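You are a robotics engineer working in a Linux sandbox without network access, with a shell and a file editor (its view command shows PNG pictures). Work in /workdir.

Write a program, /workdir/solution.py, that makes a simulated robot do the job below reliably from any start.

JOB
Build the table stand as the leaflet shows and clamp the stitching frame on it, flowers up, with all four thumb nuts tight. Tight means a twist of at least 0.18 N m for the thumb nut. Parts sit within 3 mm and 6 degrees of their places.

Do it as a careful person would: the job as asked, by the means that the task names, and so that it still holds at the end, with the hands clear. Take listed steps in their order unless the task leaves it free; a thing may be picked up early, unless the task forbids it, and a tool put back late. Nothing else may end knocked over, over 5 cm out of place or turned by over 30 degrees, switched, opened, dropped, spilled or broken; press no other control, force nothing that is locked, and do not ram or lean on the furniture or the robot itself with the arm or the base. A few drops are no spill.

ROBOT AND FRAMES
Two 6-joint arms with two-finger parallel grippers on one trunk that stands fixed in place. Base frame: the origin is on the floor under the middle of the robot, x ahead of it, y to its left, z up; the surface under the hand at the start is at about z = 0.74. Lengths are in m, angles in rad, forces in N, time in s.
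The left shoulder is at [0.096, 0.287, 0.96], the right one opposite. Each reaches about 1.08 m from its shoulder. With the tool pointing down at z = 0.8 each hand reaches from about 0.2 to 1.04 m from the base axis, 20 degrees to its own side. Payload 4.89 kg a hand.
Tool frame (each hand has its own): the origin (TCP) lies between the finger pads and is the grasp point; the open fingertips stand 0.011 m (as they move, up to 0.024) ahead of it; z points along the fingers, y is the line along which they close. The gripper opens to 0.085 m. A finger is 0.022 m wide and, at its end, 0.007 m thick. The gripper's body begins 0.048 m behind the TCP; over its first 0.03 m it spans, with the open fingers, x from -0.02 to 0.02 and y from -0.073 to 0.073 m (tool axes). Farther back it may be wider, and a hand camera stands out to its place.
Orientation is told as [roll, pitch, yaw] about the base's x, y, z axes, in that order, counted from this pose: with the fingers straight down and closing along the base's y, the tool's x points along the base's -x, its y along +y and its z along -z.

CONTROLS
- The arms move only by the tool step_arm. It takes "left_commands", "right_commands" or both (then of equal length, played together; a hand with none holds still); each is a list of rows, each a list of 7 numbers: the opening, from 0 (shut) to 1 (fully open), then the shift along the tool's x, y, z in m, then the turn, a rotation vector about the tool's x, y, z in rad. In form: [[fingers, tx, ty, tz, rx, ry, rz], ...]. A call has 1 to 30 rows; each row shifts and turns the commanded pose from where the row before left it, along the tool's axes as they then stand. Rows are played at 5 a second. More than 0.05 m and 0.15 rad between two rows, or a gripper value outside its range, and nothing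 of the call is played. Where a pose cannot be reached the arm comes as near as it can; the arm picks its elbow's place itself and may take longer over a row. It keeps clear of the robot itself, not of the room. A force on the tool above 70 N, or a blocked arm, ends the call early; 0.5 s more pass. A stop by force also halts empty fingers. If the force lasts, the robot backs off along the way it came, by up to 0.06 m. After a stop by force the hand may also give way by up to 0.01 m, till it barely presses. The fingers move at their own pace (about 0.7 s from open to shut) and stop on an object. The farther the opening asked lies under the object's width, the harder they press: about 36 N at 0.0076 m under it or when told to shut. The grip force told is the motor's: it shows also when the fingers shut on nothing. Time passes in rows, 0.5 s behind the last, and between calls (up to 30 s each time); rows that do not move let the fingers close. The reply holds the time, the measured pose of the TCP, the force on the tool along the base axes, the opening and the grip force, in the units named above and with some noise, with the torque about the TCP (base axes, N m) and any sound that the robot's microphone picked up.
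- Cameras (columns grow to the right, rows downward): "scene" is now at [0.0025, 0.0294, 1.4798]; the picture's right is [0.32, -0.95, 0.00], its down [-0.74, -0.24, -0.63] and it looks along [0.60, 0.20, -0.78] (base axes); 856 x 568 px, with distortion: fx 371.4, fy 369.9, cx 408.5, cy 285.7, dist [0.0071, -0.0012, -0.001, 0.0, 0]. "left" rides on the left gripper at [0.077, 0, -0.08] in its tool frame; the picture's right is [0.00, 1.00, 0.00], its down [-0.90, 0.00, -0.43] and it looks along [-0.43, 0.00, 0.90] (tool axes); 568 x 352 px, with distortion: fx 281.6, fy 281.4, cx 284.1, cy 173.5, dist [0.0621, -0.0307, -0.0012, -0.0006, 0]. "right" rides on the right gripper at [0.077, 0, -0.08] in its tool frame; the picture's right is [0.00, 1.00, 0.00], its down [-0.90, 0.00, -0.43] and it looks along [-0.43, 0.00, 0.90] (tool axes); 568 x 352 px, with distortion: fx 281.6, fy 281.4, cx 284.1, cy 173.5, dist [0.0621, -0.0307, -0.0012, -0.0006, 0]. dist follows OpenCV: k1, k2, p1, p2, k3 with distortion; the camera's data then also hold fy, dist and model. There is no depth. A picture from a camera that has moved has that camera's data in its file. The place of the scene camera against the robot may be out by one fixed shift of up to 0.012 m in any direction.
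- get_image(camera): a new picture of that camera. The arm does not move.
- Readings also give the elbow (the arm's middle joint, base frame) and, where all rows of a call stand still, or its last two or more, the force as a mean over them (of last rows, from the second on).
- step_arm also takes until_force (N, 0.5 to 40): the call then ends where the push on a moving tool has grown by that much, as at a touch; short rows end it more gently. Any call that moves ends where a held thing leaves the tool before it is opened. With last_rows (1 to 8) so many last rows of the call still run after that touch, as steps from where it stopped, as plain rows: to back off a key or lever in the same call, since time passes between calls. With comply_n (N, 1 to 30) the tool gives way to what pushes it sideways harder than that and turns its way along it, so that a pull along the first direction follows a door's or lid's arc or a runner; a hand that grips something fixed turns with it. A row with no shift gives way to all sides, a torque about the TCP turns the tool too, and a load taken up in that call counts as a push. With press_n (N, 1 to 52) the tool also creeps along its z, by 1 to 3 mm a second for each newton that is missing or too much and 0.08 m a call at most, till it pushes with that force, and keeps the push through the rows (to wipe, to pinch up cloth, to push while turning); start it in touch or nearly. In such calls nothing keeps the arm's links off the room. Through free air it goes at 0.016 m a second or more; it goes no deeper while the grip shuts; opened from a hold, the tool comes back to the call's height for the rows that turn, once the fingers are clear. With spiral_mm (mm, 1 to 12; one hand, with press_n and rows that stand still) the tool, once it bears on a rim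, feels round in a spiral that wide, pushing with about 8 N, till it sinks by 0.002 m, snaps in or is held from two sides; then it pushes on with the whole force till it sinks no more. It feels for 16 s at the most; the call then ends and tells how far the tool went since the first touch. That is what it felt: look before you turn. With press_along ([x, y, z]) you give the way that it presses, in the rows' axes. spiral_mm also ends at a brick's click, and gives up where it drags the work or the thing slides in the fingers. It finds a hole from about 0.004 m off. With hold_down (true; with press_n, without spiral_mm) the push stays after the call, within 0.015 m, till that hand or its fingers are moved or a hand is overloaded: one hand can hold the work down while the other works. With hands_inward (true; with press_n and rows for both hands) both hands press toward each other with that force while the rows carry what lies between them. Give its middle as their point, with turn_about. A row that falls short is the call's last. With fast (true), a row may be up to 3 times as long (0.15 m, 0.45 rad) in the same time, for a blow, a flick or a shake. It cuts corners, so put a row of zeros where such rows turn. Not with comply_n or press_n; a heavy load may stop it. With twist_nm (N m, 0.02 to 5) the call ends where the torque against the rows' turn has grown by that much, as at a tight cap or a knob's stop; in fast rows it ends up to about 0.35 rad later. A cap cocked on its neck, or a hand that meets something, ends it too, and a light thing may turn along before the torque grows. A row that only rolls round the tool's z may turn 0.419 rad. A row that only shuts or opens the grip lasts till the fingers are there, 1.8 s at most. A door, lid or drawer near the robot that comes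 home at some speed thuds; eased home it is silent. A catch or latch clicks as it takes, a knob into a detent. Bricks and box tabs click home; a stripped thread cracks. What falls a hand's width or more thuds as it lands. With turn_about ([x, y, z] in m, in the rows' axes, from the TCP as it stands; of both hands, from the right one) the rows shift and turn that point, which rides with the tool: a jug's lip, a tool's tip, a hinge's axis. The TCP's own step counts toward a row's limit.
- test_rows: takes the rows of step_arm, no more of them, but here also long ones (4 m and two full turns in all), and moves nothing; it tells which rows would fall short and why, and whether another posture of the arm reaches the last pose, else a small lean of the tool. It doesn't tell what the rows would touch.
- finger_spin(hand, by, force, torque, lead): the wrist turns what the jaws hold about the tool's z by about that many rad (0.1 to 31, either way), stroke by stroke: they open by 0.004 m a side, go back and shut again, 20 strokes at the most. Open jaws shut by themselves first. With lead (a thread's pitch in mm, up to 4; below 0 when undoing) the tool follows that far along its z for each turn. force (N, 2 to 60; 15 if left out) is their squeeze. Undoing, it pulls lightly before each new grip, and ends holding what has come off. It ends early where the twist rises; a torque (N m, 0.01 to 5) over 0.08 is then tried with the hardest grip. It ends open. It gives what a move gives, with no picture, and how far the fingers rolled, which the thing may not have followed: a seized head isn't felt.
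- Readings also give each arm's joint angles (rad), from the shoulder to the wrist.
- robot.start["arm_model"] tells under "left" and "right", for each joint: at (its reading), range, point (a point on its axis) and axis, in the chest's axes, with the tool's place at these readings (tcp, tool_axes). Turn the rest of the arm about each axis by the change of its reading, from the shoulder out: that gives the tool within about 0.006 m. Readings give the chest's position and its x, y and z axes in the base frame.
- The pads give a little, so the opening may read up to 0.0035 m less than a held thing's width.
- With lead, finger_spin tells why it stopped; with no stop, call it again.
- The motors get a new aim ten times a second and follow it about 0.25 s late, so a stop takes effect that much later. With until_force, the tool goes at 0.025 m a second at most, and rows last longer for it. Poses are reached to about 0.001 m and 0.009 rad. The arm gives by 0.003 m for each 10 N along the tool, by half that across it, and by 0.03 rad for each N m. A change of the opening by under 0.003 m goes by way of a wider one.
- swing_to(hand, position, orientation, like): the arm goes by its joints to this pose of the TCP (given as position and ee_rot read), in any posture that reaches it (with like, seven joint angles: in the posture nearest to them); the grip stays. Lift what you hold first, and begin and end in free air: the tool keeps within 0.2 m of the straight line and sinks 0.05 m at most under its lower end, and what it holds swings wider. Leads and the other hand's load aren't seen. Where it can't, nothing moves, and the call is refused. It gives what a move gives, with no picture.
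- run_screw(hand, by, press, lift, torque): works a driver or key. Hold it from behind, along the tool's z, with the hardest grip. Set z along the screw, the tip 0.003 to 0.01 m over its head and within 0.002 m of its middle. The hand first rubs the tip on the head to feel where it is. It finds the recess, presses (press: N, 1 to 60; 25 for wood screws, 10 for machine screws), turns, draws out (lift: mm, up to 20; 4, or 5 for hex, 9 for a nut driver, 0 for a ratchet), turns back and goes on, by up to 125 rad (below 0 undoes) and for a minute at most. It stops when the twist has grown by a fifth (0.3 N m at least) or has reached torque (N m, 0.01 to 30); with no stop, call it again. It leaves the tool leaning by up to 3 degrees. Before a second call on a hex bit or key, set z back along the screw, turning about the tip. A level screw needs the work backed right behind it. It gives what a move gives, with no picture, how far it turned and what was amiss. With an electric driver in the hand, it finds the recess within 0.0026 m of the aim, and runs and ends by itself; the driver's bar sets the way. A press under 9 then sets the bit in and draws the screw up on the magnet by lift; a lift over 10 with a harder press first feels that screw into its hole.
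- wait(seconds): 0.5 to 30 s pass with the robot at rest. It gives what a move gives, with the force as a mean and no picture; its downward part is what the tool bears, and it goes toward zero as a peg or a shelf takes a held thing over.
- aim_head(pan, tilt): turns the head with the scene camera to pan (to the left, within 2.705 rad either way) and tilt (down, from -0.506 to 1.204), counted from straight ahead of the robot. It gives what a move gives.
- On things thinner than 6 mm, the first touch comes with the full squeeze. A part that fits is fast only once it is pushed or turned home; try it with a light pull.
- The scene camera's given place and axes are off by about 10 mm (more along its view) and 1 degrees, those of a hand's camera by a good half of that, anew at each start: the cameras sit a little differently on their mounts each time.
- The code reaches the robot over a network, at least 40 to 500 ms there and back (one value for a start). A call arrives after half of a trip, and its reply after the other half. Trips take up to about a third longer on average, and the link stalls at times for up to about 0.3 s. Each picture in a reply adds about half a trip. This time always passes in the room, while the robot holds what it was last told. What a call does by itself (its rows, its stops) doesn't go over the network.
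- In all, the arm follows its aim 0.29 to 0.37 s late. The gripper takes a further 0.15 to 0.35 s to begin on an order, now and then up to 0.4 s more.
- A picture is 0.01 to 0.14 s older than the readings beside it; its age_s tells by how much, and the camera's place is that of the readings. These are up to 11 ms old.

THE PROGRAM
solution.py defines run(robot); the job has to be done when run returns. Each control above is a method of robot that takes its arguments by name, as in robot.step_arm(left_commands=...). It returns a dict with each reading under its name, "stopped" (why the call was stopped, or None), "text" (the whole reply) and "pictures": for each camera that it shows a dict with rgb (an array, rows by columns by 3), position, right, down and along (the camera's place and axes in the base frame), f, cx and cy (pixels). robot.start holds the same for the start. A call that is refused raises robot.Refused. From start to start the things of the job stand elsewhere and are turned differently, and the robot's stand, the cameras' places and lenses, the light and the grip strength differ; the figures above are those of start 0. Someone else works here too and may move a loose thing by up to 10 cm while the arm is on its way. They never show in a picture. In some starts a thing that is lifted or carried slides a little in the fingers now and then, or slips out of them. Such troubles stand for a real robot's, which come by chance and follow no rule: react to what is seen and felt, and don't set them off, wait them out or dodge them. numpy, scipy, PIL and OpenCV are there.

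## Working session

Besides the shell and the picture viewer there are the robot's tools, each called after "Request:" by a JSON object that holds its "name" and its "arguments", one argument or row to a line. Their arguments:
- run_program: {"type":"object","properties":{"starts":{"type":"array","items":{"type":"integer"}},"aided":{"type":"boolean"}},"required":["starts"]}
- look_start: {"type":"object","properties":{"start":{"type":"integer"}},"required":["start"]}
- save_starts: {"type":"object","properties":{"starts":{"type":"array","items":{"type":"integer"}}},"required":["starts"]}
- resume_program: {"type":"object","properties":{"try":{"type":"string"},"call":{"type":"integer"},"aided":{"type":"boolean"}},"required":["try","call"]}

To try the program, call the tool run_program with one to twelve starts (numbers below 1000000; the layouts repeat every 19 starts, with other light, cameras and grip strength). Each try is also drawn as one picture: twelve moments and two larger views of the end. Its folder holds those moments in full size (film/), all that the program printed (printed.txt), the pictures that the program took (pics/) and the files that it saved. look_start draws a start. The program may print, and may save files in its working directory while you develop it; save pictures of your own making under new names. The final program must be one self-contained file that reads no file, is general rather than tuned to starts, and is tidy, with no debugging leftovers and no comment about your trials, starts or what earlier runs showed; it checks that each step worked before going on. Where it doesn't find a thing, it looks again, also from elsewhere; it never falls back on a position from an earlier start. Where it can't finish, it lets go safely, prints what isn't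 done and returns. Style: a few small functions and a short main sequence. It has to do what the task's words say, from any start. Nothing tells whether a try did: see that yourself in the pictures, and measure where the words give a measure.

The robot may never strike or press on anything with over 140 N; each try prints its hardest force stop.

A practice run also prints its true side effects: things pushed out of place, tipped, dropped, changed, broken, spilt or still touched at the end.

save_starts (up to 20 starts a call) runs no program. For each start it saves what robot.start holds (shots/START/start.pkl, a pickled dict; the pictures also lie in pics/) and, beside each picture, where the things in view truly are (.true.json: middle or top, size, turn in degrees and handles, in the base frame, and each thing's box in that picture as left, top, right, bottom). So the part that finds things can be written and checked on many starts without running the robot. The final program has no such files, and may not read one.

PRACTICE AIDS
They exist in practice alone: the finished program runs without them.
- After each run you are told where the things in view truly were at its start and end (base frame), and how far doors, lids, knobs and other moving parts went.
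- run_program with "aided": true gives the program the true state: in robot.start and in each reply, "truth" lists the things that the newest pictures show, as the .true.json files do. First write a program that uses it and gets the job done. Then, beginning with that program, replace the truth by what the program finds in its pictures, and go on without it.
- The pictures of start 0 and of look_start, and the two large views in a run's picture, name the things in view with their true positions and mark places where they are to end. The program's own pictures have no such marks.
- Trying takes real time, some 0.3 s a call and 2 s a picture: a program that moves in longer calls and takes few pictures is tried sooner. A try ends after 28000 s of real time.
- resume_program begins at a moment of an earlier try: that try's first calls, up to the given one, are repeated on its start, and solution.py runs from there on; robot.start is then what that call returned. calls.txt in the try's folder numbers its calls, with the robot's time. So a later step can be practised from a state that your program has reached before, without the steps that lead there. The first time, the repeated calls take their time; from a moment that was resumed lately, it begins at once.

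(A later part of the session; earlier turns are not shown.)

```bash
cd /workdir && cat src/c_vision.py
```

```text
# ---------------------------------------------------------------- seeing

COLOURS = ['clear', 'wood', 'brass', 'white', 'teal', 'red', 'table']
BIT = {colour: 1 << k for k, colour in enumerate(COLOURS)} | {'any': 1, 'hole': 1, 'flower': 32}
MOUNT = pose((0.077, 0, -0.08), (0, np.radians(-25.5), 0)) @ mm(yaw=90)


def tint_of(rgb):
    return np.log((rgb[..., ::2] + 4) / (rgb[..., 1:2] + 4))


def camera_pose(picture):
    axes = np.array([picture['right'], picture['down'], picture['along']]).T
    return pose(picture['position'], Rotation.from_matrix(axes).as_rotvec())


class Camera:
    """A hand camera: its lens, the correction found for its mount, and the table's tint in it."""

    def __init__(self, picture):
        self.fix, self.tints = np.eye(4), []
        self.K = np.array([[picture['f'], 0, picture['cx']], [0, picture['fy'], picture['cy']], [0, 0, 1]])
        self.size = picture['rgb'].shape[1::-1]
        self.unbend = cv2.initUndistortRectifyMap(self.K, np.array(picture['dist'], float), None, self.K, self.size, cv2.CV_32FC2)[0]
        self.inside = ((self.unbend > 3) & (self.unbend < np.subtract(self.size, 4))).all(2)

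    def clear_of_hand(self, width, load):
        pixels = np.stack(np.meshgrid(*(np.arange(1.5, n, 4) for n in self.size), 1), -1)
        mount = MOUNT @ self.fix
        rays = carry(mount, pixels.reshape(-1, 3) @ inv(self.K).T)
        hidden = gripper(round(width * 1000)).entries(mount[:3, 3], rays)[:, 4:].min(1) < 1
        if load:
            hidden |= load.hides(mount[:3, 3], rays)
        hidden = cv2.dilate(hidden.reshape(pixels.shape[:2]).astype(np.uint8), np.ones((3, 3)))
        return self.inside & (cv2.resize(hidden, self.size, interpolation=cv2.INTER_NEAREST) == 0)

    def learn_tint(self, view):
        """The table is the greenest of the large surfaces."""
        pixels = view.image[::4, ::4].reshape(-1, 3)
        tint = tint_of(pixels[pixels[:, 1] > 60])
        self.tints.append(np.median(tint[tint[:, 0] <= np.percentile(tint[:, 0], 15)], 0))


class View:
    """One picture of a hand camera. The fingers are masked out, and so is the load if it is given."""

    def __init__(self, picture, camera, width, load=None):
        self.camera, self.width, self.load, self.told = camera, width, load, camera_pose(picture)
        self.tool = self.told @ inv(MOUNT)
        self.picture = picture  # dev
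        image = cv2.remap(picture['rgb'].astype(np.float32), camera.unbend, None, cv2.INTER_CUBIC, borderMode=cv2.BORDER_REPLICATE)
        self.image = np.maximum(cv2.GaussianBlur(image, (0, 0), 0.6), 0)

    @property
    def T(self):
        return self.told @ self.camera.fix

    def labels(self):
        """One bit a pixel for each of COLOURS."""
        red, blue = np.moveaxis(tint_of(self.image) - np.median(self.camera.tints, 0).astype(np.float32), -1, 0)
        glare = self.image[..., :2].max(2) > 240
        kinds = [True, (red > 0.13) & (red < 0.85) & (blue < 0.1) | glare, (blue < -0.3) & (red < 0.6) & (red > -0.05) | glare,
                 (red > -0.03) & (red < 0.3) & (blue > 0.02) | glare, red < -0.15, red > 0.65, (abs(red) < 0.1) & (abs(blue) < 0.16)]
        return sum(np.uint8(1 << k) * kind for k, kind in enumerate(kinds)) * self.camera.clear_of_hand(self.width, self.load)

    def project(self, points):
        T = self.T
        local = (points - T[:3, 3]) @ (T[:3, :3] @ self.camera.K.T)
        return (local[:, :2] / np.maximum(local[:, 2:], 1e-3)).astype(np.float32)

    def labels_at(self, points, others=()):
        """The labels where these points show; 0 where they are hidden or outside the picture."""
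        if not len(points):
            return np.zeros(0, np.uint8)
        labels = cv2.remap(self.labels, self.project(points)[None], None, cv2.INTER_NEAREST)[0]
        eye = self.T[:3, 3]
        for other in others:
            labels[other.hides(eye, points)] = 0
        return labels

    def in_the_way(self, thing, others):
        """Those of the other things that may hide some of this one."""
        others = [other for other in others if other is not thing]
        rays = np.array([t.middle - self.T[:3, 3] for t in [thing, *others]])
        size = np.arcsin(np.minimum(np.array([t.shape.radius for t in [thing, *others]]) / norm(rays, axis=1), 1))
        apart = np.arccos(np.clip(unit(rays) @ unit(rays[0]), -1, 1))
        return list(itertools.compress(others, (apart < size + size[0])[1:]))

    def shown(self, thing, others):
        """Indices of the thing's edge points that should show in this picture."""
        i = thing.shape.edges_from(thing.own(self.T[:3, 3]))
        return i[self.labels_at(carry(thing.T, thing.shape.points[i]), self.in_the_way(thing, others)) > 0]

    def match(self, thing, i, reach):
        """For these edge points: place, pixels per metre across the edge, offset and strength of the nearest edge."""
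        points, along = carry(thing.T, thing.shape.points[i]), thing.shape.tangents[i] @ thing.T[:3, :3].T
        across = unit(np.cross(points - self.T[:3, 3], along))
        pixels = self.project(points)
        step, run = self.project(points + across * 1e-3) - pixels, unit(self.project(points + along * 1e-3) - pixels)
        normal = run[:, ::-1] * np.float32([1, -1])
        offsets = np.arange(-reach - 1, reach + 1.1, 0.5, dtype=np.float32)
        line = pixels[:, None] + offsets[:, None] * normal[:, None]
        a, b, c = (cv2.remap(self.image, line + k * run[:, None], None, cv2.INTER_LINEAR, borderMode=cv2.BORDER_REPLICATE)
                   for k in (-1, 0, 1))
        profile = (a + b + c) / 3
        slope = norm(profile[:, 2:] - profile[:, :-2], axis=2)
        before, here, after, offsets = slope[:, :-2], slope[:, 1:-1], slope[:, 2:], offsets[2:-2]
        peak = (here >= after) & (here > before) & (here > norm(a - c, axis=2)[:, 2:-2])
        k = np.arange(len(i)), np.argmax(peak * np.sqrt(here) * np.exp(-(offsets / reach) ** 2), 1)
        offset = offsets[k[1]] + 0.25 * (before[k] - after[k]) / np.minimum(before[k] - 2 * here[k] + after[k], -1e-6)
        scale = 1e3 * (step * normal).sum(1, keepdims=True)
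        return points, across * scale, np.where(peak[k], offset, 0), peak[k] * np.clip((here[k] - 2) / 10, 0, 1)

    def colours_agree(self, thing, others):
        """For each inner point of the thing that shows, whether it has its colour; holes have to be dark, flowers count more."""
        points, wanted = carry(thing.T, thing.shape.inner), thing.shape.colours_from(thing.own(self.T[:3, 3]))
        labels = self.labels_at(points, [o for o in self.in_the_way(thing, others) if o.gaps(points).min() > 0])
        agree, holes = labels & [BIT[colour] for colour in wanted] > 0, wanted == 'hole'
        if holes.any() and not holes.all():
            light = cv2.remap(self.image, self.project(points)[None], None, cv2.INTER_LINEAR)[0].sum(1)
            agree[holes] = light[holes] < 0.85 * np.median(light[~holes])
        return np.repeat(agree, (labels > 0) * np.where(wanted == 'flower', 4, 1))


FLAT = (0.02, 0.02, 0, 0, 0, 0.3)
FREE = (0.02, 0.02, 0.004, 0.1, 0.1, 0.3)
LEANING = (0.02, 0.02, 0.01, 0.15, 0.15, 0.3)
LIKELY, SURE = 0.45, 0.68


def fit(thing, views, spread=FLAT, others=(), reaches=(6, 4, 3, 2, 2), frame=None, camera=None):
    """Move the thing till its edges lie on those in the pictures; `spread` says how freely along and about
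    the axes of `frame`. With a camera, its correction is found too."""
    frame = pose(thing.middle) if frame is None else frame
    spread = np.r_[spread, np.repeat([0.01, 0.02], 3) * (camera is not None)]
    start, fix, x = inv(frame) @ thing.T, camera and camera.fix, np.zeros(12)
    for n, reach in enumerate(reaches):
        if n % 3 == 0:
            shown = [(view, i) for view in views if len(i := view.shown(thing, others))]
        if not shown:
            break
        rows = []
        for view, i in shown:
            points, across, offset, strength = view.match(thing, i, reach)
            levers = [np.c_[across @ T[:3, :3], np.cross(points - T[:3, 3], across) @ T[:3, :3]] for T in (frame, view.T)]
            rows.append(np.c_[levers[0], -levers[1], offset, strength])
        rows = np.concatenate(rows)
        J, offset, step = rows[:, :12] * spread, rows[:, 12], np.zeros(12)
        for width in (1.0, 0.6, 0.4, 0.3, 0.25):
            weight = rows[:, 13] / (1 + ((offset - J @ step) / (reach * width)) ** 2)
            step = np.linalg.solve(J.T @ (weight[:, None] * J) + np.eye(12), J.T @ (weight * offset) - x)
        x += step
        thing.move_to(frame @ pose(*np.split((x * spread)[:6], 2)) @ start)
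        if camera:
            camera.fix = fix @ pose(*np.split((x * spread)[6:], 2))
    return thing


def likeness(thing, views, others=()):
    """From 0 to 1, how well the pictures show the thing there: its edges, weighed by its colours."""
    edges, colours = [], []
    for view in views:
        i = view.shown(thing, others)
        if len(i):
            _, _, offset, strength = view.match(thing, i, 2)
            edges += list(np.minimum(2 * strength, 1) * np.exp(-(offset / 1.5) ** 2))
            colours += list(view.colours_agree(thing, others))
    return float(sum(edges) / (len(edges) + 6) * (0.2 + 0.8 * (sum(colours) + 0.5) / (len(colours) + 1)))


def best_fit(thing, starts, views, spread, others=(), frame=None, reaches=(10, 6, 4, 3, 2, 2)):
    """The likeness and the pose of the best of the fits from these starting poses."""
    fits = [fit(Thing(thing.kind, T, thing.shape), views, spread, others, reaches, frame) for T in starts]
    return best((likeness(seen, views, others), seen.T) for seen in fits)


def best_views(thing, views, others, count=5):
    """The nearest of the pictures that show much of the thing."""
    points = carry(thing.T, thing.shape.skin[::max(1, len(thing.shape.skin) // 30)]) + 0.002 * UP
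    worth = [(view.labels_at(points, view.in_the_way(thing, others)) > 0).mean() / norm(view.T[:3, 3] - thing.middle)
             for view in views]
    return [views[k] for k in np.argsort(worth)[::-1][:count] if worth[k] > 0.25 * max(worth)]


class Mosaic:
    """Pictures laid over each other on level planes, to look for a shape at every place and turn."""
    CELL, WAYS = 0.002, 8

    def __init__(self, views, low, high):
        self.views, self.low, self.planes = views, np.array(low), {}
        self.size = np.ceil((high - self.low) / self.CELL).astype(int)

    def flatten(self, view, z):
        """The window of cells that a picture shows on a plane, and there its edge directions and labels."""
        T, K = view.T, view.camera.K
        rays = np.c_[rect(*view.camera.size) + K[:2, 2], np.ones(4)] @ (T[:3, :3] @ inv(K)).T
        ends = np.clip(rays[:, :2] / np.maximum(-rays[:, 2:], 1e-3), -1.1, 1.1) * (T[2, 3] - z) + T[:2, 3]
        low, high = np.clip((np.array([ends.min(0), ends.max(0)]) - self.low) / self.CELL, 0, self.size).astype(int)
        if (high - low).min() < 3:
            return np.s_[:0, :0], 0, 0
        cells = np.c_[[0, self.CELL, 0], [self.CELL, 0, 0], [*self.low + low * self.CELL, z] - T[:3, 3]]
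        rgb, labels = (cv2.warpPerspective(image, K @ T[:3, :3].T @ cells, (high - low)[::-1], flags=how | cv2.WARP_INVERSE_MAP)
                       for image, how in ((view.image, cv2.INTER_LINEAR), (view.labels, cv2.INTER_NEAREST)))
        gx, gy = (cv2.Sobel(rgb, -1, *d, scale=1 / 8) for d in ((0, 1), (1, 0)))
        xx, yy, xy = (product @ np.ones(3, np.float32) for product in (gx * gx, gy * gy, gx * gy))
        return np.s_[low[0]:high[0], low[1]:high[1]], np.array([xx - yy, 2 * xy]) / (xx + yy + 60) * (labels > 0), labels

    def plane(self, z):
        """Maps (0 to 255) of edges in each direction and of each colour at this height."""
        if z not in self.planes:
            turns, votes = np.zeros((2, *self.size), np.float32), np.zeros((len(COLOURS), *self.size), np.uint8)
            for view in self.views:
                window, edges, labels = self.flatten(view, z)
                turns[:, *window] += edges
                for k in range(len(COLOURS)):
                    votes[k][window] += (labels >> k) & 1
            share = 255 / (votes[0] + np.float32(0.3))
            ways, blunt = np.arange(self.WAYS, dtype=np.float32) * 2 * np.pi / self.WAYS, 0.3 * np.hypot(*turns)
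            edges = [np.maximum(0, turns[0] * np.cos(a) + turns[1] * np.sin(a) - blunt) / 0.7 for a in ways]
            self.planes[z] = {name: (share * m).astype(np.uint8) for name, m in [*enumerate(edges), *zip(COLOURS, votes)]}
        return self.planes[z]

    def right_edge(self):
        """The y at which the table ends."""
        return self.low[1] + self.CELL * np.argmax((self.plane(TABLE)['table'] > 80).sum(0) > 50)

    def bare_spots(self):
        """The middles of the widest bare places of the table."""
        room, spots = cv2.distanceTransform((self.plane(TABLE)['table'] > 80).astype(np.uint8), cv2.DIST_L2, 5) * self.CELL, []
        while room.max() > 0.03:
            peak = np.unravel_index(room.argmax(), room.shape)
            spots.append(self.low + np.multiply(peak, self.CELL))
            cv2.circle(room, (int(peak[1]), int(peak[0])), 45, 0, -1)
        return spots

    def can_lie(self, thing, others):
        """Whether the thing is clear of the others, and borne by one of them or by this table rather than the next one."""
        low, high = np.maximum((np.array([thing.low[:2] - 0.04, thing.high[:2] + 0.04]) - self.low) / self.CELL, 0).astype(int)
        table = self.plane(TABLE)['table'][low[0]:high[0], low[1]:high[1]] > 80
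        under = thing.skin[thing.skin[:, 2] < thing.low[2] + 0.004] - 0.006 * UP
        borne = thing.low[2] < TABLE + 0.012 and table.sum() > 50 or any(other.gap_from(under, 0.01) < 0.003 for other in others)
        return borne and thing.low[2] > TABLE - 0.008 and not any(thing.overlaps(other) for other in others)

    def guesses(self, shape, rest, others=(), turns=2 * np.pi, slack=0):
        """Poses of the shape, resting as given and clear of the other things, the likeliest first."""
        above = Thing('', rest, shape).own(rest[:3, 3] + (1e-4, 2e-4, 50))
        i = shape.edges_from(above)
        i, colours = i[np.unique(np.linspace(0, len(i) - 1, 90).astype(int))], shape.colours_from(above)
        inner = np.isin(colours, COLOURS)
        points, along = carry(rest, np.r_[shape.points[i], shape.inner[inner]]), shape.tangents[i] @ rest[:3, :3].T
        heights, reach = np.round(points[:, 2] / 0.006) * 0.006, norm(points[:, :2], axis=1).max()
        stride = 1 + (reach > 0.06)
        cell, best = stride * self.CELL, np.zeros(self.size // stride, np.float32)
        pad, turn = int(reach / cell) + 2, np.zeros_like(best)

        @functools.lru_cache(None)
        def layer(z, name):
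            grown = cv2.dilate(self.plane(z)[name], np.ones((2 * (stride + slack) - 1,) * 2))
            return np.pad(grown[::stride, ::stride], pad).astype(np.uint16)

        def mean(cells, heights, names):
            total = np.zeros(best.shape, np.uint16)
            for (x, y), z, name in zip(cells, heights, names):
                total += layer(z, name)[x:x + best.shape[0], y:y + best.shape[1]]
            return total * np.float32(1 / 255 / max(len(names), 1))

        for yaw in np.arange(0, turns, 1.5 * cell / reach):
            cells = np.round(carry(pose(turn=UP * yaw), points)[:, :2] / cell).astype(int) + pad
            ways = np.round((np.arctan2(along[:, 1], along[:, 0]) + yaw + np.pi / 2) * self.WAYS / np.pi).astype(int) % self.WAYS
            score = mean(cells, heights, ways)
            for colour in set(colours[inner]):
                k = len(i) + np.flatnonzero(colours[inner] == colour)
                score *= 0.1 + np.minimum(1.6 * mean(cells[k], heights[k], [colour] * len(k)), 1)
            turn[score > best] = yaw
            best = np.maximum(best, score)
        peaks = np.argwhere((best == cv2.dilate(best, np.ones((7, 7)))) & (best > 0.03))
        peaks = peaks[np.argsort(-best[*peaks.T])[:300]]
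        things = (Thing('', pose((*self.low + peak * cell, 0), UP * turn[*peak]) @ rest, shape) for peak in peaks)
        return (thing.T for thing in things if self.can_lie(thing, others))

    def search(self, model, outline, rests, others, count, least, leaning=False):
        """Fits of the model to the pictures, with their likeness, till `count` good ones are among them.
        The outline of an upturned dish fits an upright one too, so it counts for less."""
        spins = [model.kind in ROUND and lean_of(rest) < 0.1 for rest in rests]
        guesses = [self.guesses(outline, rest, others, 1e-3 if spin else 2 * np.pi) for rest, spin in zip(rests, spins)]
        spread, reaches = LEANING if leaning else FLAT, (12, 8, 6, 4, 3, 2)[1 if leaning else 3 * (outline is model.shape):]
        found = []
        for rank in range(2 if leaning else count + 2 + (count + 8) // len(rests)):
            for T, spin in zip((next(guess, None) for guess in guesses), spins):
                if T is not None:
                    middle = pose(Thing('', T, outline).middle)
                    views = best_views(Thing('', T, model.shape), self.views, others, 5 - leaning)
                    for half_turn in (0, np.pi)[:2 - spin]:
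                        thing = Thing(model.kind, middle @ pose(turn=UP * half_turn) @ inv(middle) @ T, model.shape)
                        fit(thing, views, spread, others, reaches)
                        doubt = 0.06 * leaning + 0.2 * (thing.kind == 'dish' and thing.T[2, 2] < -0.5)
                        if not leaning or self.can_lie(thing, others):
                            found.append((likeness(thing, views, others) / (1 + doubt), thing))
            if rank > count - 2 * leaning and len(distinct(found, min(least + 0.12, SURE))) >= count:
                break
        log('  search', model.kind, len(rests), rank, [(round(s, 2), pp(t.T, 0)) for s, t in distinct(found, 0.3)[:count + 1]])
        return found


def distinct(found, least):
    """Of fits with their likeness, the good ones that do not overlap a better one, the best first."""
    kept = []
    for score, thing in sorted(found, key=lambda pair: -pair[0]):
        if score > least and not any(thing.overlaps(other) for _, other in kept):
            kept.append((score, thing))
    return kept
```

```bash
cd /workdir && cat src/b_shapes.py; cat build.py; cat rd.py
```

```text
# ---------------------------------------------------------------- shapes

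def rect(width, depth):
    return np.array([[-1, -1], [1, -1], [1, 1], [-1, 1]]) * (width / 2, depth / 2)


def disc(diameter, sides=20):
    a = np.arange(sides) * 2 * np.pi / sides
    return np.c_[np.cos(a), np.sin(a)] * diameter / 2


def solid(colour, outline, *rings, at=(0, 0)):
    """A convex outline (mm) drawn through heights, each given as z or as (z, scale)."""
    rings = [ring if isinstance(ring, tuple) else (ring, 1) for ring in rings]
    return colour, np.array([np.c_[outline * s + at, np.full(len(outline), z)] for z, s in rings]) / 1000


def mark(outline, z, at=(0, 0)):
    """The rim of a hole in a top face."""
    return solid(None, outline, z, at=at)[1][0]


class Shape:
    """Convex solids and marks, with points along their edges and inside them."""

    def __init__(self, solids, marks=(), step=0.002, below=np.inf):
        self.solids, self.marks = solids, marks
        self.colours = np.array([colour for colour, _ in solids])
        planes, edges, inner = [], [], []
        for k, (colour, V) in enumerate(solids):
            W = np.roll(V, -1, 1)
            side = unit(np.cross((W - V)[:-1], V[1:] - V[:-1]))
            cap = np.tile(unit(np.cross(V[0, 1] - V[0, 0], V[0, 2] - V[0, 1])), (1, V.shape[1], 1))
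            faces = np.concatenate([-cap, side, cap])
            flat = np.concatenate([faces, -(faces * np.concatenate([V[:1], V])).sum(2, keepdims=True)], 2)
            planes.append(np.r_[flat[0, :1], flat[1:-1].reshape(-1, 4), flat[-1, :1]])
            for edge in ((V, W, faces[:-1], faces[1:]), (V[:-1], V[1:], np.roll(side, 1, 1), side)):
                edge = np.concatenate(edge, 2).reshape(-1, 12)
                edges += [np.c_[edge, np.full(len(edge), k)]] * (colour not in ('flower', 'hole', 'table'))
            ring = V[len(V) // 2:][0, ::max(1, V.shape[1] // 4)]
            inner.append(np.concatenate([ring + (V.mean((0, 1)) - ring) * s for s in (0.3, 0.7)]))
        edges += [np.c_[V, np.roll(V, -1, 0), np.tile([*UP, *UP, -1], (len(V), 1))] for V in marks]
        self.planes, self.first = np.concatenate(planes), np.cumsum([0] + [len(p) for p in planes[:-1]])
        self.inner = np.concatenate(inner)
        self.corners = np.concatenate([V.reshape(-1, 3) for _, V in solids])
        self.middle = (self.corners.min(0) + self.corners.max(0)) / 2
        self.radius = norm(self.corners - self.middle, axis=1).max()
        self.sample(np.concatenate(edges), step, below)

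    def sample(self, edges, step, below):
        lengths = norm(edges[:, 3:6] - edges[:, :3], axis=1)
        counts = np.maximum(1, np.round(lengths / np.where(edges[:, 12] < 0, min(step, 0.003), step))).astype(int)
        share = np.concatenate([(np.arange(n) + 0.5) / n for n in counts])[:, None]
        edges = np.repeat(edges, counts, 0)
        points = edges[:, :3] * (1 - share) + edges[:, 3:6] * share
        own = edges[:, 12:] == np.arange(len(self.solids))
        bare = ((np.where(own, 1, self.gaps(points)).min(1) > 3e-4) | (edges[:, 12] < 0)) & (points[:, 2] < below)
        self.points, edges = points[bare], edges[bare]
        self.tangents, self.faces = unit(edges[:, 3:6] - edges[:, :3]), edges[:, 6:12].reshape(-1, 2, 3)
        self.sharp = (self.faces.prod(1).sum(1) < 0.6) | (edges[:, 12] < 0)
        self.skin = np.r_[self.corners, self.points[::max(1, round(0.006 / step))]]

    def gaps(self, points):
        """How far each point lies outside each solid, at least."""
        return np.maximum.reduceat(points @ self.planes[:, :3].T + self.planes[:, 3], self.first, 1)

    def entries(self, eye, points):
        """The share of the way from the eye to each point at which each solid is met, else inf."""
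        slope = (points - eye) @ self.planes[:, :3].T
        share = -(self.planes[:, :3] @ eye + self.planes[:, 3] + 1e-4) / np.where(slope == 0, 1e-12, slope)
        enter = np.maximum.reduceat(np.where(slope < 0, share, 0), self.first, 1)
        leave = np.minimum.reduceat(np.where(slope < 0, 1, np.minimum(share, 1)), self.first, 1)
        return np.where(enter < leave, enter, np.inf)

    def edges_from(self, eye):
        """Indices of the edge points that show as lines from there."""
        facing = np.einsum('nk,nfk->nf', eye - self.points, self.faces) > 0
        i = np.flatnonzero(np.where(self.sharp, facing.any(1), facing.sum(1) == 1))
        return i[self.entries(eye, self.points[i]).min(1) > 1]

    def colours_from(self, eye):
        """The colour that covers each inner point from there."""
        return self.colours[self.entries(eye, self.inner).argmin(1)]


def joined(members, step=0.006):
    """One shape from (shape, pose) pairs."""
    return Shape([(colour, carry(T, V)) for shape, T in members for colour, V in shape.solids],
                 [carry(T, V) for shape, T in members for V in shape.marks], step)


BOTH = (-1, 1)
POSTS = [(115 * x, 97 * y) for y in BOTH for x in BOTH]
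LEG_HOLES = (-99.75, -33.25, 33.25, 99.75)
ROUND = ('pincushion', 'thumb nut')
LEAFLET_STEP = solid('table', rect(419, 12), 0, 0.3, at=(0, -141))
SHAPES = {
    'board': Shape([solid('wood', rect(290, 290), 0, 22)],
                   [mark(rect(16.5, 16.5), 22, at) for at in POSTS] +
                   [mark(rect(10.4, 10.4), 22, (0, 122)), mark(rect(82, 44), 22, (-40, -112)),
                    mark(disc(10.8, 12), 22, (55, -112))], 0.008),
    'dish': Shape([solid('teal', rect(77, 39), 0, 2.5)] +
                  [solid('teal', rect(77, 2.4), 1.5, 23.8, at=(0, 19.6 * y)) for y in BOTH] +
                  [solid('teal', rect(2.4, 39), 1.5, 23.8, at=(38.4 * x, 0)) for x in BOTH], (), 0.003),
    'pincushion': Shape([solid('wood', disc(9.6, 10), 0, 15), solid('wood', disc(40), 15, 29),
                         solid('red', disc(39.8), 29, 32, (36.3, 0.91), (41.3, 0.72), (43.2, 0.45), (44.3, 0.15))], (), 0.003),
    'leg': Shape([solid('wood', rect(16, 16), 0, 15), solid('wood', rect(23.5, 23.5), 15, 104.6),
                  solid('any', disc(5.9, 12), 104.6, 147)], (), 0.003),
    'side bar': Shape([solid('wood', rect(38.8, 38), 0, 16, at=(0, 95.1 * y)) for y in BOTH] +
                      [solid('wood', rect(31.2, 152.2), 0, 12, at=(-3.8, 0)), solid('wood', rect(7.6, 151.8), 0, 19.4, at=(15.6, 0))],
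                      [mark(disc(7.7, 12), 16, (-4.5, 97 * y)) for y in BOTH], 0.004),
    'frame': Shape([solid('wood', rect(259.4, 16), 0, 14, at=(0, 66.9 * y)) for y in BOTH] +
                   [solid('wood', rect(15.6, 117.8), 0, 14, at=(121.9 * x, 0)) for x in BOTH] +
                   [solid('white', rect(228.2, 117.8), 0, 3), solid('flower', rect(34, 34), 2, 3.5, at=(-76, -18))], (), 0.006),
    'toe clamp': Shape([solid('wood', rect(23.8, 32), 0, 20, at=(0, 7)), solid('wood', rect(23.8, 14), 10.7, 20, at=(0, -16)),
                        solid('hole', rect(4, 4), 19.4, 20.4, at=(0, 11))], [mark(disc(7.6, 12), 20, (0, 11))]),
    'thumb nut': Shape([solid('brass', disc(14, 12), 0, 6), solid('brass', disc(25.8), 6, 14.8, (16, 0.91)),
                        solid('hole', rect(3, 3), 15.4, 16.4)], [mark(disc(6.6, 12), 16)]),
    'chart post': Shape([solid('wood', rect(10, 10), 0, 15), solid('wood', rect(15.6, 15.6), 15, 140),
                         solid('wood', rect(101.8, 14), 140, 157)], [mark(rect(92, 2.8), 157)], 0.004),
    'card': Shape([solid('any', rect(89.8, 2.1), 0, 65)], (), 0.003),
    'leg rack': Shape([solid('wood', rect(255.6, 55.6), 0, 20.3)], [mark(rect(18.2, 18.2), 20.3, (x, 0)) for x in LEG_HOLES], 0.005),
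    'post rack': Shape([solid('wood', rect(256, 51.8), 0, 20)], [mark(rect(12, 12), 20, (-65.25, 0))], 0.005),
    'holder': Shape([solid('wood', rect(56, 44), 0, 20)], [mark(disc(11.7, 12), 20)], 0.003),
    'leaflet': Shape([solid('white', rect(419, 186) - (0, 40), 0, (266, (1, 0.01))), LEAFLET_STEP], (), 0.008),
}
TIPS = {kind: Shape(SHAPES[kind].solids, (), 0.001, z) for kind, z in (('leg', 0.02), ('chart post', 0.02), ('pincushion', 0.014))}
LEAFLET_FOOT = Shape([solid('white', rect(419, 24), 0, 1, at=(0, -121)), LEAFLET_STEP], (), 0.008)
# What stands on the next table and at this one's far end, from this table's right edge.
SURROUNDINGS = Shape([solid('any', rect(2000, 500), 0, z, at=(0, y)) for y, z in ((-340, 115), (1240, 70))], (), 0.1)
RACKS = {'leg rack': [('leg', mm(x, 0, 5)) for x in LEG_HOLES],
         'post rack': [('chart post', mm(-65.25, 0, 5)), ('card', mm(69.75, 0, 8))]}


def fingertip(width):
    """How far the fingertips stand ahead of the TCP, in metres."""
    return np.sqrt(0.0575 ** 2 - (width / 2 - 0.0055) ** 2) - 0.033


@functools.lru_cache(None)
def gripper(width_mm):
    """The fingers, the body and the camera, in the tool frame."""
    tip, half = 1000 * fingertip(width_mm / 1000), width_mm / 2
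    slices = [(-160, 76, 30, 38), (-92, 76, 0, 42), (-88, 40, 0, 72), (-68, 40, 0, 72),
              (tip - 51, 30, half, half + 32), (tip - 38, 24, half, half + 18), (tip - 20, 22, half, half + 12),
              (tip, 22, half, half + 8)]
    solids = [solid('any', disc(115, 14), -160, -83), solid('any', rect(40, 70), -88, -48),
              solid('any', rect(36, 32), -108, -76, at=(84, 0)), solid('any', rect(40, 32), -130, -77, at=(55, 0))]
    for y in BOTH:
        rings = [np.c_[rect(wide, outer - inner) + (0, y * (outer + inner) / 2), np.full(4, z)] / 1000
                 for z, wide, inner, outer in slices[1:]]
        solids += [('any', np.array(pair)) for pair in zip(rings, rings[1:])]
    return Shape(solids, (), 0.012)


class Thing:
    """Something in the room: where it is believed to be, and what it rides on."""

    def __init__(self, kind, T, shape=None, on=None):
        self.kind, self.shape, self.on = kind, shape or SHAPES[kind], on
        self.move_to(T)

    def move_to(self, T):
        self.T, self.middle = T, T[:3, :3] @ self.shape.middle + T[:3, 3]
        self.skin = carry(T, self.shape.skin)
        self.low, self.high = self.skin.min(0), self.skin.max(0)

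    def own(self, points):
        """Points in the thing's own frame."""
        return (points - self.T[:3, 3]) @ self.T[:3, :3]

    def gaps(self, points):
        return self.shape.gaps(self.own(points)).min(1)

    def hides(self, eye, points):
        rays = unit(points - eye)
        near = norm(np.cross(rays, self.middle - eye), axis=1) < self.shape.radius
        if near.any():
            near[near] = self.shape.entries(self.own(eye), self.own(points[near] - 0.002 * rays[near])).min(1) <= 1
        return near

    def overlaps(self, other):
        return self.is_near(other, 0) and (other.gaps(carry(self.T, self.shape.inner)) < 0.0015).mean() > 0.15

    def gap_to(self, other, enough=0.03):
        """About how far the two lie apart, up to `enough`; below zero where they overlap."""
        return other.gap_from(self.skin, self.gap_from(other.skin, enough)) if self.is_near(other, enough) else enough

    def is_near(self, other, gap):
        return max(*(self.low - other.high), *(other.low - self.high)) < gap

    def gap_from(self, points, enough):
        points = points[((points > self.low - enough) & (points < self.high + enough)).all(1)]
        return min(self.gaps(points).min(), enough) if len(points) else enough
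import glob,sys,re
src=''.join(open(f).read() for f in sorted(glob.glob('/workdir/src/[a-z]_*.py')))
args=dict(a.split('=',1) for a in sys.argv[1:] if '=' in a)
if 'final' in sys.argv:
    src=''.join(l for l in src.splitlines(True) if not l.rstrip().endswith('# dev') and not l.lstrip().startswith('log('))
else:
    src=src.replace("[], [0, 0], None, None  # dev","[], [0, 0], %r, %r  # dev"%(args.get('stop'),args.get('resume')))
src=src.replace('TRACE, DEV = [], {}','TRACE, DEV = [], '+args.get('dev','{}'))
if 'final' in sys.argv: src=src.replace('dev_offset(measure_seat(bench, view, arm.carried(view.tool), seat))','measure_seat(bench, view, arm.carried(view.tool), seat)').replace('\n        bench.get_to_know()','\n    bench.get_to_know()')
compile(src,'solution.py','exec'); open('/workdir/solution.py','w').write(src); print(len(src.splitlines()),'lines')
from dev import *
import dev
class R: pass
def bench_at(run,call=None):
    r=R(); r.start=pickle.load(open(run+'/st/start.pkl','rb')); b=Bench(r)
    fs=sorted(glob.glob(run+'/st/[0-9]*.pkl')); f=[f for f in fs if call is None or int(f[-8:-4])<=call][-1]; dev_restore(b,f); return b
def view_of(b,run,n):
    p,w=pickle.load(open(run+'/st/p%03d.pkl'%n,'rb'))
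    side=min(b.arms,key=lambda a:abs(a.camera.K[0,0]-p['f'])+abs(a.camera.K[0,2]-p['cx'])+(0 if p.get('name',a.side)==a.side else 9)) if 'side' not in p else b.arms[p['side']!='left']
    return View(p,side.camera,w)
```

```bash
cd /workdir && for s in 311; do echo "#### $s"; cat runs/026_start$s/printed.txt | tail -5; grep -v 'mount \[\|miss\|review\|travel\| pic \|====\|recall' runs/026_start$s/log.txt | cut -c1-200 | tail -75; done
```

```text
#### 311
not done: thumb nut
    spiral [0.75, 0.86, 14.81, 0.04, -0.28, 1.26] [0.7 0.  8. ] 1732.8 ["left joints allow a turn about the tool's z of: [2.967, -2.967]", 'the left tool went since the first touch: [-0.0005, 0.0002, 
  stand 0.51 297 [0.25, 0.0, 0.0, 0.0, 0.0, 0.03]
  in hand 0.72 [-1.6, -0.0, 0.0, 0.1, 1.3, -0.0] of 0.62 0.72
  tip 0.2 52 [ 4.07 -0.28 -0.53]
  seat 0.54 90 [0.14, -0.14, 0.0, 0.0, 0.0, -0.03]
   stopped stopped in row 21 (left hand): the force on the tool changed by as much as was asked; the commanded  [-1.  -0.5  0.3] [602.9, 379.9, 926.9, 179.9, 7.3, -174.2] 0.014
    slide -2.0 [-0.6 -0.4  0.9] True 1742.2
    peck 0 [2.15, -0.49, 14.77, -0.05, 0.03, 0.09] F [ 0.2  0.5 13.1] M [ 0.04  0.15 -0.01] 1746.3
    peck 1 [-0.55, 0.31, 14.87, -0.22, 0.01, 0.18] F [-0.7 -0.7 11. ] M [0.04 0.18 0.01] 1749.5
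    peck 2 [0.05, -0.59, 14.87, -0.26, -0.11, 0.12] F [-0.1  0.5  9.8] M [0.  0.1 0. ] 1752.6
    peck 3 [1.85, 2.01, 14.57, -0.15, -0.04, 0.08] F [-1.2 -0.1 11.1] M [0.04 0.07 0.02] 1755.7
    peck 4 [-2.15, 0.41, 14.67, -0.21, -0.11, 0.18] F [-0.8  0.1 11.7] M [-0.03  0.23  0.  ] 1758.8
    peck 5 [3.05, 0.71, 14.47, -0.21, -0.11, 0.18] F [-0.9 -0.2 14.5] M [-0.02  0.14  0.01] 1762.0
    spiral [1.05, 0.01, 13.17, 0.14, -0.13, 0.34] [-1.2  1.1 10.4] 1781.8 ["left joints allow a turn about the tool's z of: [2.967, -3.142]", 'the left tool went since the first touch: [0.0013, -0.000
  stand 0.55 305 [-0.14, 0.18, 0.0, 0.0, 0.0, -0.0]
  in hand 0.73 [-1.5, 0.0, -0.0, 0.1, 3.4, 0.2] of 0.6 0.73
  tip 0.4 52 [ 0.38 -0.06 -0.06]
  seat 0.45 92 [0.17, -0.19, 0.0, 0.0, 0.0, -0.03]
   stopped stopped in row 22 (left hand): the force on the tool changed by as much as was asked; the commanded  [-0.3 -0.2  0.9] [599.6, 379.8, 924.9, -179.9, 10.8, -174.4] 0.016
    slide -3.9 [0.2 0.1 1.5] True 1791.1
  stand 0.45 300 [0.34, -0.27, 0.0, 0.0, 0.0, 0.06]
  in hand 0.69 [0.5, 0.0, 0.0, 0.1, 3.0, 0.1] of 0.58 0.69
  tip 0.34 52 [ 1.21 -0.06 -0.21]
  seat 0.41 96 [0.11, -0.07, 0.0, 0.0, 0.0, -0.01]
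   stopped stopped in row 21 (left hand): the force on the tool changed by as much as was asked; the commanded  [-0.5  0.4  1.1] [602.6, 379.2, 924.9, 179.6, 10.9, -174.5] 0.016
    slide -0.4 [-1.  -0.3  1.7] True 1800.8
    peck 0 [1.48, 0.03, 15.52, 0.01, 0.08, 0.22] F [-0.5 -0.7 12.1] M [0.02 0.1  0.  ] 1804.9
    peck 1 [0.18, 0.83, 15.52, 0.01, 0.08, 0.22] F [-1.  -0.3 12.9] M [0.   0.15 0.01] 1808.0
    peck 2 [0.88, 0.23, 15.42, -0.16, 0.01, 0.19] F [ 0.4 -0.1 13.1] M [-0.13  0.07  0.02] 1811.2
    peck 3 [2.38, 1.73, 15.72, -0.37, -0.13, 0.14] F [ 0.5 -0.8 12.9] M [-0.13  0.09  0.02] 1814.3
    peck 4 [-1.72, -0.17, 15.62, -0.16, 0.01, 0.19] F [-1.4 -0.7 13.1] M [-0.05  0.14 -0.01] 1817.4
    peck 5 [3.88, 0.33, 15.72, -0.16, 0.01, 0.19] F [-0.7 -0.3 13.1] M [-0.03  0.1  -0.01] 1820.5
    spiral [0.68, 1.03, 15.22, -0.33, 0.05, -0.88] [-0.5 -0.6  9.3] 1840.2 ["left joints allow a turn about the tool's z of: [2.967, -3.142]", 'the left tool went since the first touch: [0.0005, 0.000
  stand 0.65 287 [-0.18, -0.01, 0.0, 0.0, 0.0, -0.05]
  in hand 0.73 [-1.0, 0.0, 0.0, 0.1, 1.8, -0.0] of 0.65 0.73
  tip 0.41 54 [ 0.05 -0.06 -0.01]
  seat 0.51 67 [0.2, -0.13, 0.0, 0.0, 0.0, -0.02]
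   stopped stopped in row 20 (left hand): the force on the tool changed by as much as was asked; the commanded  [ 0.  -0.1  0.9] [601.6, 379.9, 924.9, 179.7, 12.3, -174.5] 0.016
    slide -0.1 [-0.5 -0.5  1.4] True 1848.9
    peck 0 [0.47, 0.61, 9.53, -0.05, 0.02, -0.2] F [ 0.8  0.  -1.7] M [-0.03 -0.01 -0.06] 1853.0
    lower [0.39, 0.63, 0.43, -0.05, 0.02, -0.2] [0.3 1.  3.7] [0.01 0.   0.01] 1855.0 False
    borne True 0.4348933488489415
  placed chart post 0.83 [1.1, 0.2, 0.0, 0.0, 0.0, -0.2] of 0.83 0.86
card [0.0, 122.0, 152.0, 0.0, 0.0, 0.0] True 0.2 left [735.2, -127.1, 747.5, 0.0, 0.0, -93.2] [0.0, -0.0, 68.3, 180.0, 0.0, 0.0] 0.019 
  seen 0.7 [-1.4, -2.6, 0.0, 0.0, 0.0, 0.5]
  gripped 1.6 of 1.5 [-0.4 -0.2 -0.1] 1868.1 26.3
  stand 0.62 492 [0.29, 0.12, 0.0, 0.0, 0.0, -0.09]
  in hand 0.66 [-0.7, 0.1, 0.0, 0.0, -0.0, 0.1] of 0.66
  seat 0.75 143 [-0.44, -0.07, -0.0, 0.0, 0.0, -0.05]
   stopped stopped in row 20 (left hand): the force on the tool changed by as much as was asked; the commanded  [ 0.7 -0.2  1.1] [607.4, 381.0, 974.7, 179.8, 0.1, -174.4] 0.0016
    slide -0.2 [0.6 0.2 1.9] True 1880.8
    peck 0 [0.13, -0.15, 6.29, -0.3, 0.14, 0.05] F [ 0.3 -1.2  0.4] M [0.03 0.01 0.  ] 1886.1
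    rocked [-0.4 -0.5 -1.3] [ 0.02  0.01 -0.01]
    lower [-0.35, -1.46, 0.77, -0.28, -0.09, 0.0] [0.1 0.  5.2] [-0.01  0.02 -0.02] 1890.9 False
    borne True 0.7700000000000484
  placed card 0.64 [-1.2, 0.2, 0.0, 0.0, 0.0, 0.1] of 0.64 0.64
  placed leg 0.66 [0.8, -0.3, 0.0, 0.0, 0.0, -1.1] of 0.66 0.66
  placed leg 0.84 [0.4, -0.4, 0.0, 0.0, 0.0, 0.7] of 0.84 0.84
  placed leg 0.7 [-0.3, -0.5, 0.0, 0.0, 0.0, 0.6] of 0.7 0.72
  placed chart post 0.73 [0.1, 0.2, 0.0, 0.0, 0.0, 0.0] of 0.73 0.73
  placed card 0.66 [-0.7, 0.4, 0.0, 0.0, 0.0, 0.2] of 0.66 0.67
  placed frame 0.66 [0.1, 0.3, 0.0, 0.0, 0.0, 0.2] of 0.66 0.69
  placed side bar 0.76 [-0.2, 0.5, 0.0, 0.0, 0.0, 0.2] of 0.76 0.78
  placed dish 0.81 [-0.3, -0.1, 0.0, 0.0, 0.0, -0.1] of 0.81 0.79
  placed pincushion 0.86 [0.1, 0.0, 0.0, 0.0, 0.0, -0.0] of 0.86 0.86
  placed toe clamp 0.45 [-1.2, 0.2, 0.0, 0.0, 0.0, -1.9] of 0.45 0.4
  placed toe clamp 0.54 [-0.1, 0.2, 0.0, 0.0, 0.0, 1.1] of 0.54 0.67
  placed toe clamp 0.69 [0.1, -0.2, 0.0, 0.0, 0.0, 0.5] of 0.69 0.62
  placed toe clamp 0.73 [1.3, -0.1, -1.1, -1.0, 0.3, -0.3] of 0.5 0.73
  placed thumb nut 0.16 [1.1, -0.2, 0.0, 0.0, 0.0, -0.0] of 0.16 0.16
  placed thumb nut 0.27 [2.7, 0.7, 0.0, 0.0, 0.0, -0.0] of 0.27 0.27
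  placed thumb nut 0.38 [0.6, 0.3, 0.0, 0.0, 0.0, -0.0] of 0.38 0.46
  placed thumb nut 0.73 [-0.3, 0.1, 0.0, 0.0, 0.0, -0.0] of 0.73 0.74
  placed thumb nut 0.68 [0.6, -0.4, 0.0, 0.0, 0.0, -0.0] of 0.68 0.7
  placed thumb nut 0.77 [0.6, 0.1, 0.0, 0.0, 0.0, -0.0] of 0.77 0.77
```

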